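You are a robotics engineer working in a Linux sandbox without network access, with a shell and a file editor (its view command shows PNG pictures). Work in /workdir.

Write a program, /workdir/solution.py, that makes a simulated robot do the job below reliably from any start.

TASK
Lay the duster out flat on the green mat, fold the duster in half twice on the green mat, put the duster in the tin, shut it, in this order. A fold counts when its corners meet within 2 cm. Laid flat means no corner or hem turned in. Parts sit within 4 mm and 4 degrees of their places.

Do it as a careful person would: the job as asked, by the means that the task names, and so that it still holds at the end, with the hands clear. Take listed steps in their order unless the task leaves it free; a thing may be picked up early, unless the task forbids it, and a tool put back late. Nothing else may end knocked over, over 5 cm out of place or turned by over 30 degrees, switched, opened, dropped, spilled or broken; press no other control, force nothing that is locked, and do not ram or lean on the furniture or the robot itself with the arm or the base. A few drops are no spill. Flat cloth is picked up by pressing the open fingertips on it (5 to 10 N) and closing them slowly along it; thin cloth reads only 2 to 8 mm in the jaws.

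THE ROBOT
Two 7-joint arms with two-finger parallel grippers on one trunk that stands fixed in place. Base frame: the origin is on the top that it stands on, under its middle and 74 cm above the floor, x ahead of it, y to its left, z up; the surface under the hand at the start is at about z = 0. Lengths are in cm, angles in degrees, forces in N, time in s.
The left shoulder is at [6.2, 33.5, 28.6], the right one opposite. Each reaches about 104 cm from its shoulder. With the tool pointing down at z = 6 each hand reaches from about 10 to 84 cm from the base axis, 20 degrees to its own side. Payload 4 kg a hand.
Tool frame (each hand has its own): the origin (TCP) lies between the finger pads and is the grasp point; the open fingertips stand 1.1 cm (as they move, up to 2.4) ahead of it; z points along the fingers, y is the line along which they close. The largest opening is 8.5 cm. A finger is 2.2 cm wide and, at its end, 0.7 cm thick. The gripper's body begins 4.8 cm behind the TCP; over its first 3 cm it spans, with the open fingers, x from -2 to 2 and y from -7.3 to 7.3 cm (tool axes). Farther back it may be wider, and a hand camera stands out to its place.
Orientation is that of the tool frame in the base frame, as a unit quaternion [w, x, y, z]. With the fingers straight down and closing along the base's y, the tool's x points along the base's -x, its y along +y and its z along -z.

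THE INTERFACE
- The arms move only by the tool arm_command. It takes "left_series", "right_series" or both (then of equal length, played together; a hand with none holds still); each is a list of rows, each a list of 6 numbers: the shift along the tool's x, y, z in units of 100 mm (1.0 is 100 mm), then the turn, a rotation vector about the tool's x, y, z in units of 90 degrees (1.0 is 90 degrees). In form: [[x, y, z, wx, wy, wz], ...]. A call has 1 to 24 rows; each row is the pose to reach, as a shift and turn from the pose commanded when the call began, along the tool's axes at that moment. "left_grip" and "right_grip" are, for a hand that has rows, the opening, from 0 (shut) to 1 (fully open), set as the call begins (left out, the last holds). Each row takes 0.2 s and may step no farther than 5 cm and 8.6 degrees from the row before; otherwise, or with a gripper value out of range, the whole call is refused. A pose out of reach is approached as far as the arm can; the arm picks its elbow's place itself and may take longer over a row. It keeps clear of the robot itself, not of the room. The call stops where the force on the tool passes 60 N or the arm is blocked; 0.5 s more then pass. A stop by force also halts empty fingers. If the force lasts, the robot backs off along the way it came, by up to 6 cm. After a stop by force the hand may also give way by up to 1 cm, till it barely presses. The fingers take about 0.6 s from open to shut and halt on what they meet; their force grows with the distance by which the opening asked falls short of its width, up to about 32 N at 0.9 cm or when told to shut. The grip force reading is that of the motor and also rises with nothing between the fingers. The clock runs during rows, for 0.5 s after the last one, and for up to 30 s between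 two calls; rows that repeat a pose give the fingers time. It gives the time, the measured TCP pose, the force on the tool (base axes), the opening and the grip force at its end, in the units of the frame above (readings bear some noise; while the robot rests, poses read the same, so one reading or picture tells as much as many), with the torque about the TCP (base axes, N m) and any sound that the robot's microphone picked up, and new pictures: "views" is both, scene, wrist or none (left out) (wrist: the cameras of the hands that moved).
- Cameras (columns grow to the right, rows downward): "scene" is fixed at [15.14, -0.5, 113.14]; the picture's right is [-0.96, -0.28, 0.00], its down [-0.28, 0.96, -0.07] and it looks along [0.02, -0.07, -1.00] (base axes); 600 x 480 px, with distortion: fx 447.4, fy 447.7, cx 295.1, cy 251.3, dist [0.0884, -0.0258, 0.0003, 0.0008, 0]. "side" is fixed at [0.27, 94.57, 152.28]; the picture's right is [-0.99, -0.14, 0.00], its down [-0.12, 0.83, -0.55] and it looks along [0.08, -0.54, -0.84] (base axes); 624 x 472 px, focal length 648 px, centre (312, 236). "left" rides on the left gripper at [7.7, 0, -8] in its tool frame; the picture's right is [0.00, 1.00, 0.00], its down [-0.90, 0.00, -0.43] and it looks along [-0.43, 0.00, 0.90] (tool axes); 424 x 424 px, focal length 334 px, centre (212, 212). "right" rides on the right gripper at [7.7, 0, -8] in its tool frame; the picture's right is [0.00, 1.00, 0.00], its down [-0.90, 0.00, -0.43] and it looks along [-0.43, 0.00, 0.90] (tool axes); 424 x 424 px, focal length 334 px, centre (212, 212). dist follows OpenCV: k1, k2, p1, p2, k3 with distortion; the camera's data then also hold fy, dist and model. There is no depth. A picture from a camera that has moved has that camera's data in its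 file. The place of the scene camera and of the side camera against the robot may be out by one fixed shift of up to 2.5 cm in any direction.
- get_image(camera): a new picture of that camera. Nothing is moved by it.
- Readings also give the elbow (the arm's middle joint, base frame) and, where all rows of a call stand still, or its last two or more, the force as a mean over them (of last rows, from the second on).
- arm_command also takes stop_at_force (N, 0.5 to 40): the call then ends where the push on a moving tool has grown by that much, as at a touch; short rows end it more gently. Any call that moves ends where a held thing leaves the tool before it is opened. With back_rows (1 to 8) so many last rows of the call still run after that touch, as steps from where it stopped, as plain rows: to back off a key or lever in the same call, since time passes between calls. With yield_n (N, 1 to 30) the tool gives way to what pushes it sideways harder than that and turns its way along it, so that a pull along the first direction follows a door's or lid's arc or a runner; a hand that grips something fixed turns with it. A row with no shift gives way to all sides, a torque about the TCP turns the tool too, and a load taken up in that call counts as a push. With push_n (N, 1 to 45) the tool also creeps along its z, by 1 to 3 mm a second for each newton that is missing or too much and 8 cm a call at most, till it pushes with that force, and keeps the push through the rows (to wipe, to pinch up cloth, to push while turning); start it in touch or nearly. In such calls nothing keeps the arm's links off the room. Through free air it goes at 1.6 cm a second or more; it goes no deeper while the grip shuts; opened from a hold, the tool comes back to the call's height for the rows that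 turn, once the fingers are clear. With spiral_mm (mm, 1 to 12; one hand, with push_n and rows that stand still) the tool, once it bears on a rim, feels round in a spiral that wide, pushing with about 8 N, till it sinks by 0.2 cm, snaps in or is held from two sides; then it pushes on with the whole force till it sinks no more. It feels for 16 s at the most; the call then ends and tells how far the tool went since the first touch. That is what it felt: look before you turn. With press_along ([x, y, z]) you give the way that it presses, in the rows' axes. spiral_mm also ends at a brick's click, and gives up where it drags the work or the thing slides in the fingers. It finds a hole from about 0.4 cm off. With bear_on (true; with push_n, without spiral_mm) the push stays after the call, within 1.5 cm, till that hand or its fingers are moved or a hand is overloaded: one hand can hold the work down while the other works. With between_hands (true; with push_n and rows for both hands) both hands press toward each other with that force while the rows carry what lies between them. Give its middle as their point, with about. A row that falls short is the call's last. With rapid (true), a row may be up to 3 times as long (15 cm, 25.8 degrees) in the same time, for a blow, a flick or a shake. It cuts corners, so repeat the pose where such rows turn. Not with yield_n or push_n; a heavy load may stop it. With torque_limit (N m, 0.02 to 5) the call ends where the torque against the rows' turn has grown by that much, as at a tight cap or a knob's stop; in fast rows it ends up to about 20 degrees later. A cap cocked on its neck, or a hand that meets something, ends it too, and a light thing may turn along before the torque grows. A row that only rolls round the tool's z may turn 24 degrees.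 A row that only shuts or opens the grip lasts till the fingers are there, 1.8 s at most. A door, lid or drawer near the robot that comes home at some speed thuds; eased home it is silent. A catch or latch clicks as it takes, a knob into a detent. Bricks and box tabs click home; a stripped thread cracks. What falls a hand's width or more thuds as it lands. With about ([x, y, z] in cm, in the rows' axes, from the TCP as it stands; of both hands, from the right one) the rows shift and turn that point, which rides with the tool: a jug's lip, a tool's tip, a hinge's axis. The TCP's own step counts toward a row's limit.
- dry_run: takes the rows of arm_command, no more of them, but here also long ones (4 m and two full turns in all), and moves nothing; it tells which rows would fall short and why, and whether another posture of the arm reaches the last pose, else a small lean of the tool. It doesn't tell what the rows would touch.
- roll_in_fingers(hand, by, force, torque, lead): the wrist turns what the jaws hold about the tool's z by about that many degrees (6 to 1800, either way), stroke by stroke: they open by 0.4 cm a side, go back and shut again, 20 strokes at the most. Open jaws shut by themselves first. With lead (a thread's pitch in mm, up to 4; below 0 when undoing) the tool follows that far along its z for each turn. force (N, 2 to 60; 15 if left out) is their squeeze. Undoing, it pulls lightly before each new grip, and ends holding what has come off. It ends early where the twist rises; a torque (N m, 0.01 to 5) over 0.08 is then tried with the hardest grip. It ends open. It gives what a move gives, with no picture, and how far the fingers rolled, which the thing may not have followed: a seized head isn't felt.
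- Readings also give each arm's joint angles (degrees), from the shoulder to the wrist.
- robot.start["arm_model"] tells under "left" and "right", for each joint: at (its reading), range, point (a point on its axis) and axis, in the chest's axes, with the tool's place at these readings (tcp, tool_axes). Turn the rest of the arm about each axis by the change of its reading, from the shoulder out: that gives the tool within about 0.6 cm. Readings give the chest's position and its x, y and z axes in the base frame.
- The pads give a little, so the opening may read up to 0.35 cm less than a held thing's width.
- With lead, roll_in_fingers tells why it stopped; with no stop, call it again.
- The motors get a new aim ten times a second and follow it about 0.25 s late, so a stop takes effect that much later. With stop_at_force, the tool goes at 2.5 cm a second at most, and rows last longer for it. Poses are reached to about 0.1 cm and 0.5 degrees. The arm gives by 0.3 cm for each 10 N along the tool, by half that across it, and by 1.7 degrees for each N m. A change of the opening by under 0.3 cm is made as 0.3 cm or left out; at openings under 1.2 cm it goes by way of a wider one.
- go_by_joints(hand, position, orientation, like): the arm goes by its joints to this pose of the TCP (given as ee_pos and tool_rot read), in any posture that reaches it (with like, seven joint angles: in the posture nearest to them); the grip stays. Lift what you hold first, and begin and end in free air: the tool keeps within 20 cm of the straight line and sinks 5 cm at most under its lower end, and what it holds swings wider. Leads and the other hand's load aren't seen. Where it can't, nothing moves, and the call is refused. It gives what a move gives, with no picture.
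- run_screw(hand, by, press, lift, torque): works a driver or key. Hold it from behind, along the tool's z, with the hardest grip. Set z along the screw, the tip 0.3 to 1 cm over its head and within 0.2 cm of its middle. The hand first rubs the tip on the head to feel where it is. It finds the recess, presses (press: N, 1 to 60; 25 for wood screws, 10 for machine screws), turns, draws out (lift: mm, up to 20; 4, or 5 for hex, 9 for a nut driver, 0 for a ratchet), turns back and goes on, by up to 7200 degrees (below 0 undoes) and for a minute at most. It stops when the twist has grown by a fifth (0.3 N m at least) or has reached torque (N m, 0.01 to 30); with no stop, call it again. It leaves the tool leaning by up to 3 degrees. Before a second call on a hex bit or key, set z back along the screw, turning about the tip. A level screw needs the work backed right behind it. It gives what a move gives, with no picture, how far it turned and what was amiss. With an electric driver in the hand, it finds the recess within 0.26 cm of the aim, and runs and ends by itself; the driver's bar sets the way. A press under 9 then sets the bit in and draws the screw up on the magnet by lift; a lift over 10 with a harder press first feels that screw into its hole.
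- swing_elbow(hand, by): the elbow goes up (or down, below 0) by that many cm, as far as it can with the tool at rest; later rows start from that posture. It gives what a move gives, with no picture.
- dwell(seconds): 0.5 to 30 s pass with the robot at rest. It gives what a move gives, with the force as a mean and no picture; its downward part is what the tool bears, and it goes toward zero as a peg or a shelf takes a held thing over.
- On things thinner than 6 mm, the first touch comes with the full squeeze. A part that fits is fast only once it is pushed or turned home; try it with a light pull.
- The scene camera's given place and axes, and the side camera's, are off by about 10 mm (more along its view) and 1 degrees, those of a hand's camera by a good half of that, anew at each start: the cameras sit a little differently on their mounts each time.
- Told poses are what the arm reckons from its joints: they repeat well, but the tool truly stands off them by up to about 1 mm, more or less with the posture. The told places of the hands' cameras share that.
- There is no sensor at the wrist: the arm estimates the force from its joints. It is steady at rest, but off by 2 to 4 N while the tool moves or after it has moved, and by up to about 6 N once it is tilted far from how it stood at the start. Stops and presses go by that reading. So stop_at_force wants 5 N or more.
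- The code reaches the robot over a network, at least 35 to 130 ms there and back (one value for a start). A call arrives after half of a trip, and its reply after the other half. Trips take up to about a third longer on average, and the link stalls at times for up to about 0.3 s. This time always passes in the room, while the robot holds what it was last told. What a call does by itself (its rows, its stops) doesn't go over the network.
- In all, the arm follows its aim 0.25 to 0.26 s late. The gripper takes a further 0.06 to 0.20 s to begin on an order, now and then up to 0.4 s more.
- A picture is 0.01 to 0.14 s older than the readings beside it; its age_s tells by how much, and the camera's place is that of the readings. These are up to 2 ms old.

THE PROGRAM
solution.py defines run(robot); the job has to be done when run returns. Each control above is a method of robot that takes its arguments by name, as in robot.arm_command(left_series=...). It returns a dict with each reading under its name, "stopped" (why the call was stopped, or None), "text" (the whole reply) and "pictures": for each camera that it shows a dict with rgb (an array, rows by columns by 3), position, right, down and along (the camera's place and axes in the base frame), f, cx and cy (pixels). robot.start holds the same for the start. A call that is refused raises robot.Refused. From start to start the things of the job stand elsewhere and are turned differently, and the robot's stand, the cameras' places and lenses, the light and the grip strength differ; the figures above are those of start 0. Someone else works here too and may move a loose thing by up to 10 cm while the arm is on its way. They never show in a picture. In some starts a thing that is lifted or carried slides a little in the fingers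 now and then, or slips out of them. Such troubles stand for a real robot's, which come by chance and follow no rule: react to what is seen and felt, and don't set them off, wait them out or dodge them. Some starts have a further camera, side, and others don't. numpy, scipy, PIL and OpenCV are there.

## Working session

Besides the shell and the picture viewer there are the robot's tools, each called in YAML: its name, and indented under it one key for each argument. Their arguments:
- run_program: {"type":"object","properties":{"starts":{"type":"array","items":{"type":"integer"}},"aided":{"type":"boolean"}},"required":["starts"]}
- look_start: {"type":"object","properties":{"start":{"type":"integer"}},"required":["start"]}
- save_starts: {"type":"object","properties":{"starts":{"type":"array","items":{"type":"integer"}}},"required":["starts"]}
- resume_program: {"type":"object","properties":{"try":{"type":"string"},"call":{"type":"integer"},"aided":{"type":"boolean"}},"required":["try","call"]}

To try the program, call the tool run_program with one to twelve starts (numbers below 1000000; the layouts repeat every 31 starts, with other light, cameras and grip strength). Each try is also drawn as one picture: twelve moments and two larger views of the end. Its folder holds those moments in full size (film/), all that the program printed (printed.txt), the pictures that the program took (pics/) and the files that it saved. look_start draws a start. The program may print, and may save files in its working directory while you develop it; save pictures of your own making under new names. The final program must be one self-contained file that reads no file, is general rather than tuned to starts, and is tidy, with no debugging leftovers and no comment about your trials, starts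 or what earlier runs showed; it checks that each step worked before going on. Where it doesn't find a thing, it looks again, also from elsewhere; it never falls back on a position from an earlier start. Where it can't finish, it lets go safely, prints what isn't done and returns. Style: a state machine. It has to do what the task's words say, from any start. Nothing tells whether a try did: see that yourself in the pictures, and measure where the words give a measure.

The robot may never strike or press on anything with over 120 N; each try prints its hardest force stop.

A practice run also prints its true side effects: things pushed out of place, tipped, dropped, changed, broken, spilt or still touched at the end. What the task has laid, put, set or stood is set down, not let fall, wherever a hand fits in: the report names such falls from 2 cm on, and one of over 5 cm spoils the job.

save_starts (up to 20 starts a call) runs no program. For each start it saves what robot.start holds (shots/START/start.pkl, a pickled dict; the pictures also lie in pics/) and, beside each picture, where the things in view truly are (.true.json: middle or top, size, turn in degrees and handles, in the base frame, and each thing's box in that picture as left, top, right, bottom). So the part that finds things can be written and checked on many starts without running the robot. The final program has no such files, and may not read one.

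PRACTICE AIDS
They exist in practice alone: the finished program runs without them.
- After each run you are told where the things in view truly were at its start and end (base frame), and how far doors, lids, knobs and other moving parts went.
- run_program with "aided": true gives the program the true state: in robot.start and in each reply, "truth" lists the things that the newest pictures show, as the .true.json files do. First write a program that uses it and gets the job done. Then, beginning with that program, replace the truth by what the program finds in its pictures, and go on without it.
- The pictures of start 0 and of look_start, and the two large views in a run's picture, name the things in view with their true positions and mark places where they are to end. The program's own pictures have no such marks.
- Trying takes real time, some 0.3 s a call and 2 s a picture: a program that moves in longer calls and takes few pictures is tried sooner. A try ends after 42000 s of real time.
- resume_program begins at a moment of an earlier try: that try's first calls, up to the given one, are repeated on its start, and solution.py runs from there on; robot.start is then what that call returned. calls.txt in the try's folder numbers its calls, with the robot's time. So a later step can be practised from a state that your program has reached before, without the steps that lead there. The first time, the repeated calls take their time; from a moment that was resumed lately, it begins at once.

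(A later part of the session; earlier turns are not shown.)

```bash
cd /workdir && cat dev/tin.py dev/main.py dev/spy.py dev/x3.py; cat st.py; ls runs | tail -14
```

```text
# ---------------------------------------------------------------- the tin

# Place along the tin and height of the hands while they lay the hanging packet into it.
STOW_PATH = ((-4, 22), (-4, 17.5), (-6.8, 15), (-6.5, 12.5), (-2, 9.5), (2.5, 6), (5.4, 3.6))
KNOB_GRIP = 1.7
SEATED = 4.3


def free_place(tin, home, lid, zones):
    """The place nearest to home where the tin is out of some zones, and how much better it is than its own."""
    def overlap(box, other):
        return max(1 - min(other.outside(box.rim()).min(), box.outside(other.corners()).min()), 0)

    def cost(box):
        between = Rect((box.centre + tin.centre) / 2, (box.yaw + tin.yaw) / 2, TIN_SIDE)
        return (dist(box.centre, home.centre) + abs(box.yaw - yaw) / 6
                + 12 * sum(overlap(box, zone) for zone in zones)
                + 200 * (sum(overlap(box, solid) for solid in (lid, *ROOM[:2])) + overlap(between, lid)))

    yaw = nearest(home.yaw, tin.yaw, 90)
    shifts = product(range(-6, 25, 2), range(-26, 9, 2), (0, nearest(zones[0].yaw - yaw, 0, 90)))
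    best = min((Rect(home.centre + [x, y], yaw + turn, TIN_SIDE, TIN_HEIGHT) for x, y, turn in shifts), key=cost)
    return best, cost(tin) - cost(best)


def move_tin(arms, scene, goal):
    """Takes the tin by a wall and sets it down at goal."""
    hand, tin = "right", scene.tin
    turn, reach = goal.yaw - tin.yaw, (TIN_SIDE - TIN_WALL) / 2
    out = tin.yaw + np.repeat([0, 90, 180, 270], 2)
    poses = unwound(hand, [pose(tin.centre + reach * unit(a), 2.2, a + side) for a, side in zip(out, [90, -90] * 4)])
    ends = np.array([turned(p, goal.centre + reach * unit(a + turn), turn) for a, p in zip(out, poses)])
    room = np.minimum(room_for(hand, poses, ROOM), room_for(hand, ends, ROOM))
    best = (np.minimum(room, 5) - abs(poses[:, 3] - arms.where(hand)[3]) / 200).argmax()
    p, end = poses[best], ends[best]
    arms.travel(hand, p + 5 * UP, grip={hand: 3.6})
    if arms.move({hand: p}, step=1.0, stop_at_force=8):
        arms.hold([hand], 2, grip={hand: 0})
    if arms.holds(hand):
        arms.move({hand: [p + 1.2 * UP, end + 1.2 * UP]}, step=1.5, turn=5)
        arms.touch(hand, arms.where(hand) - 1.6 * UP, 6)
        tin.centre, tin.yaw = goal.centre + (arms.where(hand) - end)[:2], goal.yaw
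    arms.hold([hand], 2, grip={hand: 3.0})
    arms.move({hand: arms.where(hand) + 9 * UP})


def stow_packet(hands, outline, packet):
    """Lifts the folded duster by the ends of its last fold and lays it into the tin."""
    scene, tin = hands.scene, hands.scene.tin
    *_, right, left = outline.corner_tips(packet)
    tips, plans = {"left": left, "right": right}, []
    for yaw in nearest(tin.yaw + np.arange(0, 360, 90), 60):
        goal = Rect(tin.centre, yaw, TIN_SIDE)
        later = {hand: [(goal.at(side * 5.7, -STOW_PATH[-1][0]), yaw - packet.yaw)] for hand, side in zip(HANDS, (1, -1))}
        pair = Pair(hands, tips, ROUND_PACKET, later)
        plans.append((pair.cost + ((yaw - 70) / 45)**2, yaw, pair))
    _, yaw, pair = min(plans, key=lambda plan: plan[0])
    pair.take(outline)
    pair.go([(pair.middle + ahead * unit(pair.along + 90), z, pair.along, 0) for ahead, z in ((3, 9), (6, 22))])
    scene.mind(scene.lid)
    scene.duster = tin.centre
    for _ in range(3):
        pair.go([(pair.middle, 22, pair.along, 0), (tin.centre + 4 * unit(yaw + 90), 22, yaw, 0)])
        scene.follow(tin, [hands.eyes.snap(hand) for hand in HANDS])
        yaw, aim = nearest(tin.yaw, yaw, 90), tin.centre
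        stops = [(aim + ahead * unit(yaw - 90), z, yaw, 0) for ahead, z in STOW_PATH]
        pair.go(stops[:-2])
        if scene.follow(tin, [hands.eyes.snap(hand) for hand in HANDS]) > 0.2 and dist(tin.centre, aim) < 1.2:
            break
    pair.go(stops[-2:], stop_at_force=12)
    pair.release(0)
    scene.mind(tin, scene.lid)


def lies_in_tin(sight, tin):
    """Whether the duster is seen inside the tin, with nothing of it on or over the rim."""
    chart = Chart([sight], "yellow", tin.centre, 16, 0.15, z=TIN_HEIGHT, blue_hides=False)
    depth = tin.outside(chart.xy[chart.mask])
    inside, over = ((depth < -TIN_WALL).sum() * chart.cell**2, (depth > -TIN_WALL / 2).sum() * chart.cell**2)
    return inside > 80 and over < 0.6


def put_lid_on(arms, scene):
    """Takes the lid by its knob and presses it onto the tin; True if it went home."""
    tin, lid = scene.tin, scene.lid
    turn = nearest(tin.yaw - lid.yaw, 0, 90)
    yaws, leans = np.array(list(product(range(0, 360, 15), range(-20, 21, 5)))).T
    heights = lid.top - LID_HEIGHT + KNOB_GRIP + 1.1 * np.sin(np.radians(abs(leans)))
    plans = []
    for hand in HANDS:
        poses = unwound(hand, [pose(lid.centre, z, yaw, lean, yaw) for z, yaw, lean in zip(heights, yaws, leans)])
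        ends = np.array([turned(p, tin.centre, turn) for p in poses]) + SEATED * UP
        room = np.min([room_for(hand, q, ROOM) for q in (poses, (poses + ends) / 2, ends)], axis=0)
        cost = (2 * np.maximum(2 - room, 0)**2 + (leans / 10)**2 + 3 * (hand == "left")
                + abs(poses[:, 3] - arms.where(hand)[3]) / 200)
        plans.append((cost.min(), hand, poses[cost.argmin()]))
    _, hand, p = min(plans, key=lambda plan: plan[0])
    scene.park(OTHER[hand])
    arms.travel(hand, p + 4 * UP, grip={hand: 5.0})
    if not arms.touch(hand, p, 6):
        arms.hold([hand], 2, grip={hand: 0})
    home = False
    if arms.holds(hand) and arms.width(hand) > 2:
        p = arms.where(hand)
        seat = turned(p, tin.centre, turn) + (SEATED + LID_HEIGHT - lid.top) * UP
        home = seat_lid(arms, hand, p, seat)
        lid.centre, lid.yaw, lid.top = (tin.centre, tin.yaw, SEATED + LID_HEIGHT) if home else (lid.centre, lid.yaw, lid.top)
    arms.hold([hand], 2, grip={hand: 5.0})
    arms.move({hand: arms.where(hand) + 8 * UP})
    return home


def seat_lid(arms, hand, start, seat):
    """Carries the held lid to its seat and presses it home; if it does not go in, takes it back."""
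    over, lifted = seat + 1.8 * UP, start + UP * (seat[2] + 1.8 - start[2])
    carried = arms.move({hand: [lifted, over]}, step=2.5, turn=5)
    zero = np.clip(arms.force(hand)[2], -4, 4)
    if carried and arms.touch(hand, seat - 0.9 * UP, 6) and abs(arms.where(hand)[2] - seat[2]) < 0.25:
        arms.press(hand, [arms.where(hand)] * 3, zero + 10)
        return True
    if arms.holds(hand) and arms.move({hand: [arms.where(hand) + 1.5 * UP, lifted, start + UP]}, step=2.5, turn=5):
        arms.touch(hand, start - 0.9 * UP, 6)
    return False


# ---------------------------------------------------------------- the job

MOST_STEPS = 48
FOLDED = SIDE / 2 + 0.2
LEFT_TO_DO = {"find_things": 0, "make_room": 0, "spread": 0, "fold_once": 1, "fold_twice": 1, "check_folds": 1,
              "put_back": 2, "stow": 2, "check_tin": 2, "shut": 3}
STEPS = ("laying the duster flat on the mat", "folding it twice", "putting it in the tin", "shutting the tin")


class Job:
    """The state machine. Each state looks whether the step before it has worked, acts, and names the next."""

    def __init__(self, robot):
        self.robot, self.arms = robot, Arms(robot)
        self.eyes = Eyes(robot, self.arms)
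        self.scene = Scene(self.arms, self.eyes)
        self.hands = Hands(self.arms, self.eyes, self.scene)
        self.spreader = Spreader(self.hands)
        self.tin_moves = self.drags = self.lays = self.tugs = 0
        self.tangled = False
        self.flat = self.tin_home = None

    def run(self):
        state = "find_things"
        for _ in range(MOST_STEPS):
            try:
                if state != "find_things" and self.scene.tin is None:
                    self.scene.find_boxes()
                state = getattr(self, state)()
            except (Trouble, self.robot.Refused) as trouble:
                print(f"{state}: {trouble}")
                self.let_go()
                state = "spread" if state == "fold_once" else state
            if state == "done":
                return
        print("Not done:", ", ".join(STEPS[LEFT_TO_DO[state]:]))

    def let_go(self):
        """Sets down whatever the hands still hold and takes them clear."""
        arms = self.arms
        try:
            for hand in HANDS:
                if not arms.holds(hand):
                    arms.hold([hand], 1, grip={hand: max(arms.width(hand), 2.5)})
                    if arms.where(hand)[2] < 8:
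                        self.hands.lift(hand)
            holding = [hand for hand in HANDS if arms.holds(hand)]
            if len(holding) == 1 and arms.where(holding[0])[2] > 8 and arms.width(holding[0]) < 2:
                self.scene.park(OTHER[holding[0]])
                self.spreader.trail(holding[0], self.scene.mat.yaw - 105, hanging=True)
            elif holding:
                arms.move({hand: arms.where(hand) * (1 - UP) + 1.5 * UP for hand in holding}, step=0.5, stop_at_force=5)
                arms.hold(holding, 2, grip={hand: arms.width(hand) + 2.2 for hand in holding})
                self.hands.lift(*holding)
        except (Trouble, self.robot.Refused):
            arms.hold(HANDS, 2, grip=dict.fromkeys(HANDS, 4.0))
        self.scene.mind(*(box for box in (self.scene.tin, self.scene.lid) if box))

    def start_over(self):
        self.tangled, self.drags, self.lays, self.tugs = True, 0, 0, 0
        return "make_room"

    def shift_tin(self, zones, worth):
        """Moves the tin out of some zones, as near its own place as they allow; False if it may stay."""
        scene = self.scene
        scene.measure(scene.tin)
        self.tin_home = self.tin_home or Rect(scene.tin.centre, scene.tin.yaw, TIN_SIDE)
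        goal, gain = free_place(scene.tin, self.tin_home, scene.lid, zones)
        self.tin_moves = self.tin_moves + 1 if gain > worth and self.tin_moves < 3 else 0
        if self.tin_moves:
            move_tin(self.arms, scene, goal)
        return self.tin_moves > 0

    def find_things(self):
        self.arms.set_posture("right", PARK["right"])
        self.scene.find_mat()
        self.scene.find_boxes()
        return "make_room"

    def make_room(self):
        mat = self.scene.mat
        zones = [Rect(mat.at(5, -2), mat.yaw, mat.size + [10, 12]), Rect(mat.at(0, -30), mat.yaw, (28, 24))]
        return "make_room" if self.shift_tin(zones, 12) else "spread"

    def spread(self):
        outline = self.scene.find_duster()
        sheet = outline.fit((SIDE, SIDE))
        tips = outline.corner_tips(sheet)
        share, (short, over) = outline.area / SIDE**2, outline.misfit(sheet)
        patient = self.tugs < 6
        square = short < 1.3 and all(tip.quality > 0.4 or not outline.shows(tip.place, 2.5) for tip in tips)
        if share > (0.965 if patient else 0.94) and square and spare(sheet, self.scene.mat) > (-0.7 if patient else -1.5):
            self.flat = outline, tips
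            return "fold_once"
        if share > 0.86 and short < 3.5 and self.tugs < 8:
            self.tugs += 1
            self.spreader.tug(outline, sheet, tips)
            return "spread"
        self.tugs = 0
        plan = None if self.tangled or self.lays > 2 else self.spreader.plan_lay(outline, 0.02 if self.drags else 0.2)
        if plan and outline.centre[1] > self.scene.mat.centre[1] - 22:
            self.lays += 1
            self.spreader.lay(outline, *plan)
        else:
            self.tangled, self.drags, self.lays = False, self.drags + 1, 0
            self.spreader.drag(outline, self.drags - 1)
        return "spread"

    def fold_once(self):
        self.tugs = 0
        fold_by_draping(self.hands, *self.flat)
        return "fold_twice"

    def folded_shape(self, outline, length):
        """The rectangle that the duster fills when folded to a length, or None where its corners do not meet."""
        shape = outline.fit((FOLDED, length))
        short, over = outline.misfit(shape)
        return shape if short < 2.2 and over < 1.5 else None

    def fold_twice(self):
        outline = self.scene.find_duster()
        strip = self.folded_shape(outline, SIDE)
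        if strip is None or self.scene.mat.outside(strip.corners()).max() > 1.5:
            return self.start_over()
        fold_by_flipping(self.hands, outline, Rect(strip.centre, nearest(strip.yaw, self.scene.mat.yaw, 180), strip.size))
        return "check_folds"

    def check_folds(self):
        return "put_back" if self.folded_shape(self.scene.find_duster(), FOLDED) else self.start_over()

    def put_back(self):
        return "put_back" if self.shift_tin([Rect(self.scene.duster, self.scene.mat.yaw, FOLDED + 3)], 3) else "stow"

    def stow(self):
        outline = self.scene.find_duster()
        packet = self.folded_shape(outline, FOLDED)
        if packet is None:
            return self.start_over()
        stow_packet(self.hands, outline, packet.facing(self.scene.mat.yaw))
        return "check_tin"

    def check_tin(self):
        sight = self.scene.measure(self.scene.tin)
        return "shut" if lies_in_tin(sight, self.scene.tin) else self.start_over()

    def shut(self):
        scene = self.scene
        scene.measure(scene.lid)
        if put_lid_on(self.arms, scene):
            scene.measure(scene.lid)
            if dist(scene.lid.centre, scene.tin.centre) < 1.0:
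                return "done"
        return "check_tin"


def run(robot):
    Job(robot).run()


import pickle as _pk, time as _tm
class Spy:
    def __init__(s,r):
        s._r=r; s.start=r.start; s.Refused=r.Refused; s.n=0; s.t0=_tm.time(); s.f=open('log.txt','w'); s.truth={}; s._keep(r.start)
    def note(s,*a): s.f.write(' '.join(map(str,a))+'\n'); s.f.flush()
    def _keep(s,r):
        for t in r.get('truth',[]) or []: s.truth[t['name']]=t if 'centre' in t else s.truth.get(t['name'],t)
        if r.get('pictures'):
            d=dict(r); d['pictures']={c:dict(p,rgb=cv2.imencode('.png',p['rgb'])[1]) for c,p in r['pictures'].items()}
            _pk.dump(d,open(f'r{s.n:03d}.pkl','wb'))
            for t in r.get('truth',[]) or []:
                if t['name'][:3]=='tin' and 'centre' in t: s.note('    B',t['name'],t['centre'],t['yaw'],t['tilt'])
                if t['name']=='duster': s.note('    T',t['own_corners'],'top',t['top_z'],'open',t['lies_open'],{k:v for k,v in t.items() if k not in('name','own_corners','top_z','lies_open','corners','box','centre')} or '')
    def __getattr__(s,name):
        def f(**k):
            s.n+=1
            try: r=getattr(s._r,name)(**k)
            except s.Refused as e: s.note(s.n,name,'REFUSED',e); raise
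            o={a:b for a,b in k.items() if not a.endswith('series') and a not in('press_along','orientation','like') and b!='none'}
            s.note(s.n,name[:4],f"t={r.get('time')} real={_tm.time()-s.t0:.0f}",o,(r.get('stopped') or '')[:110], r['text'][:300] if name=='dry_run' else [l for l in r['text'].split('\n') if 'reach' in l or not l.startswith(('time','left','right','chest')) and 'stopped' not in l] or '')
            for h in HANDS:
                if (h+'_series' in k or k.get('hand')==h) and h+'_ee_pos' in r:
                    s.note('   ',h[0],r[h+'_ee_pos'],'F',r[h+'_wrist_force'],'w',r[h+'_grip_width'],r[h+'_finger_force'],'q',[round(x) for x in r[h+'_joint angles']],'e',[round(x) for x in r[h+'_elbow']])
            s._keep(r)
            return r
        return f

import os, sys, traceback, builtins
ROBOT=None; VIEWS=not os.environ.get('V')
def startno(): return int(os.getcwd().split('start')[-1])
def note(*a): ROBOT.note(*a)
def print(*a): builtins.print(*a); note('PRINT',*a)
def fmt(v):
    if isinstance(v,Rect): return f'R({v.centre.round(2).tolist()} {v.yaw:.1f} {v.size.round(1).tolist()} t{v.top:.1f})'
    if isinstance(v,Tip): return f'Tip({v.place.round(1).tolist()} {v.inward:.0f} q{v.quality:.2f})'
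    if isinstance(v,Outline): return f'Outline(a{v.area/784:.3f} open{v.open.mean() if len(v.open) else 0:.2f} {fmt(v.tips)})'
    if isinstance(v,Pair): return f'Pair(c{v.cost:.1f} along{v.along:.0f} {fmt(v.tips)} {fmt(v.poses)})'
    if isinstance(v,np.ndarray): return str(v.round(1).tolist())
    if isinstance(v,(list,tuple)): return '['+' '.join(fmt(x) for x in v)+']'
    if isinstance(v,dict): return '{'+' '.join(f'{k}:{fmt(x)}' for k,x in v.items())+'}'
    if isinstance(v,(float,np.floating)): return f'{v:.2f}'
    if isinstance(v,(str,int,bool,np.bool_,type(None))): return str(v)
    return '.'
def watch(owner,name,before=False):
    f=globals()[name] if owner is None else getattr(owner,name)
    def g(*a,**k):
        if before: note('>>',name,fmt([x for x in a if not isinstance(x,Outline)]))
        r=f(*a,**k)
        if not before: note('==',name,fmt([x for x in a if not isinstance(x,Outline)]),'->',fmt(r))
        return r
    if owner is None: globals()[name]=g
    else: setattr(owner,name,staticmethod(g) if isinstance(owner.__dict__[name],staticmethod) else g)
_play=Arms.play
def play(self,rows,*a,**k):
    m=self.margin(rows)
    if len(m)>6 or m.min()<1: self.robot.note('  margin',m.min().round(1),'at',m.argmin(),'of',len(m),{h:np.round(r[-1]).tolist() for h,r in rows.items()})
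    if m.min()<0.5 and os.environ.get('V'):
        for i in range(len(m)):
            if m[i]<0.5: builtins.print(self.robot.n+1,i,m[i].round(1),[(h[0],rows[h][i].round().astype(int).tolist(),float(clearance(h,rows[h][i],self.boxes).round(1)[0]),int(joint_margin(h,rows[h][i])[0])) for h in rows])
    if len(rows)==2 and not a and 'views' not in k and VIEWS: k['views']='both'
    return _play(self,rows,*a,**k)
Arms.play=play
def dump(job,state):
    sc=job.scene
    _pk.dump(dict(state=state,gains=job.eyes.gains,fixes=job.eyes.fixes,shut=job.arms.shut,duster=sc.duster,
        rects={k:getattr(sc,k) and vars(getattr(sc,k)) for k in('mat','tin','lid')},
        home=job.tin_home and vars(job.tin_home),job={k:v for k,v in vars(job).items() if isinstance(v,(int,bool))}),open(f'state{job.robot.n:03d}.pk','wb'))
def load(job,path):
    d=_pk.load(open(path,'rb')); sc=job.scene
    job.eyes.gains,job.eyes.fixes,job.arms.shut,sc.duster=d['gains'],d['fixes'],d['shut'],d['duster']
    for k,v in d['rects'].items(): setattr(sc,k,v and Rect(**v))
    vars(job).update(d['job']); job.tin_home=d['home'] and Rect(**d['home']); sc.mind(sc.tin,sc.lid); dump(job,d['state']); return d['state']
class Enough(BaseException): pass
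LIMIT=dict(t=900,real=4500)
def staged(name):
    f=getattr(Job,name)
    def g(self):
        if self.arms.reading['time']-self.robot.start['time']>LIMIT['t'] or _tm.time()-self.robot.t0>LIMIT['real']: raise Enough
        note('STATE',name,'after call',self.robot.n,'t',self.arms.reading['time']); dump(self,name)
        if os.environ.get('V'): builtins.print('STATE',name,self.robot.n,self.arms.reading['time'])
        return f(self)
    setattr(Job,name,g)
for _n in LEFT_TO_DO: staged(_n)
for _o,_n in ((Outline,'misfit'),(Outline,'differs'),(Scene,'follow'),(Scene,'find_duster'),(Spreader,'plan_lay'),(Hands,'hover'),(Arms,'pinch'),
              (None,'free_place'),(None,'lies_in_tin'),(None,'put_lid_on'),(None,'seat_lid'),(None,'resting_place')): watch(_o,_n)
for _o,_n in ((Spreader,'drag'),(Spreader,'lay'),(Spreader,'tug'),(Spreader,'trail'),(Pair,'take'),(Pair,'stretch'),(Pair,'release'),(Hands,'take'),(None,'move_tin'),(Job,'let_go')): watch(_o,_n,True)
def begin(robot):
    global ROBOT
    ROBOT=Spy(robot); return Job(ROBOT)
def guarded(f,*a):
    try: f(*a)
    except Enough: print('ENOUGH')
    except Exception: print(traceback.format_exc())
def run(robot): guarded(begin(robot).run)
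# st.py SIZE COLS run[:from-to] ...: top-down picture at each find_duster, labelled with what followed
from off import *
import pickle,os
size,cols=int(sys.argv[1]),int(sys.argv[2]); cx,cy,reach=map(float,os.environ.get('A','20,14,27').split(',')); ims=[]
for run in sys.argv[3:]:
    lo,hi=0,9999
    if ':' in run: run,r=run.split(':'); lo,hi=map(int,r.split('-'))
    st=pickle.load(open(sorted(glob.glob(f'runs/{run}/state*.pk'))[-1],'rb')); items=[]; n=0; pics=[]; last=None
    for l in open(f'runs/{run}/log.txt'):
        m=re.match(r'(\d+) \w+ t=',l)
        if m:
            n=int(m[1])
            if "'wrist'" in l: pics.append(n)
        if l.startswith('STATE'): pics=[]
        if l.startswith('== find_duster'): last=[pics[-1],[],re.search(r'Outline\((a\S+)',l)[1]]; items.append(last)
        if last and re.match(r'>> (drag|lay|tug|\w+)|STATE (fold|check|stow|put)|PRINT',l) and l.split()[1] not in('take','trail','stretch','release','let_go','move_tin'): last[1].append(l.split()[1][:8] if l[0]!='P' else '!')
    for n,acts,area in items:
        if not lo<=n<=hi: continue
        d=ld(run,n); r=R0(); r.start=d; a=Arms(r); c=[k for k in d['pictures'] if k in HANDS][0]; p=d['pictures'][c]
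        s=Sight(p,st['gains'][c],st['fixes'][c],((),()),a.width(c)); s.rgb=p['rgb']; t={t['name']:t for t in d.get('truth',[])}.get('duster')
        o=Outline([s],(cx,cy) if not t or t['centre'][1]>-8 else t['centre'][:2],reach); o.rim=o.rim[:0]
        ims.append(draw(s,o,t and np.array(t['own_corners']),f"{run[9:]}.{n} {t and t['lies_open']} {area} {' '.join(acts)}",size))
    if os.environ.get('R'):
        while len(ims)%cols: ims.append(0*ims[0])
show(ims,cols)
029_start7
029_start9
fake_start1
fake_start10
fake_start11
fake_start12
fake_start13
fake_start19
fake_start20
fake_start24
fake_start3
fake_start35
fake_start7
fake_start8
```

```bash
cd /workdir && R=1 python3 st.py 200 10 029_start7 029_start9 029_start10 029_start11 029_start12 029_start13 && cp m.png m0.png && R=1 python3 st.py 200 10 029_start16 029_start17 029_start18 029_start20 029_start21 029_start22 && cp m.png m1.png; grep -h "span\|>> [A-F]$" runs/029_start*/log.txt | paste -sd' '
```

```text
>> C    span 22.96 >> F    span 25.87 >> D    span 14.73 >> A    span 26.50 >> D    span 24.88 >> A    span 23.65 >> E    span 25.51 >> B    span 24.50 >> E    span 25.60 >> B    span 23.87 >> F    span 26.54 >> C    span 18.41 >> F    span 25.45 >> C >> A >> D >> A    span 22.15 >> C    span 23.24 >> E    span 20.14 >> A    span 21.99 >> B    span 25.70 >> D    span 24.60 >> F    span 15.72 >> B    span 23.72 >> C    span 24.65 >> E    span 26.49 >> A    span 19.43 >> C    span 24.71 >> D    span 24.84 >> F >> B    span 26.35 >> E    span 25.09 >> A    span 21.94 >> C    span 24.02 >> E    span 10.77 >> F    span 26.10 >> B    span 23.70 >> D >> F    span 14.09 >> A    span 24.76 >> D    span 20.29 >> B    span 25.45 >> E    span 23.20 >> B    span 26.52 >> E    span 21.26 >> C    span 25.02 >> F    span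 25.72
```

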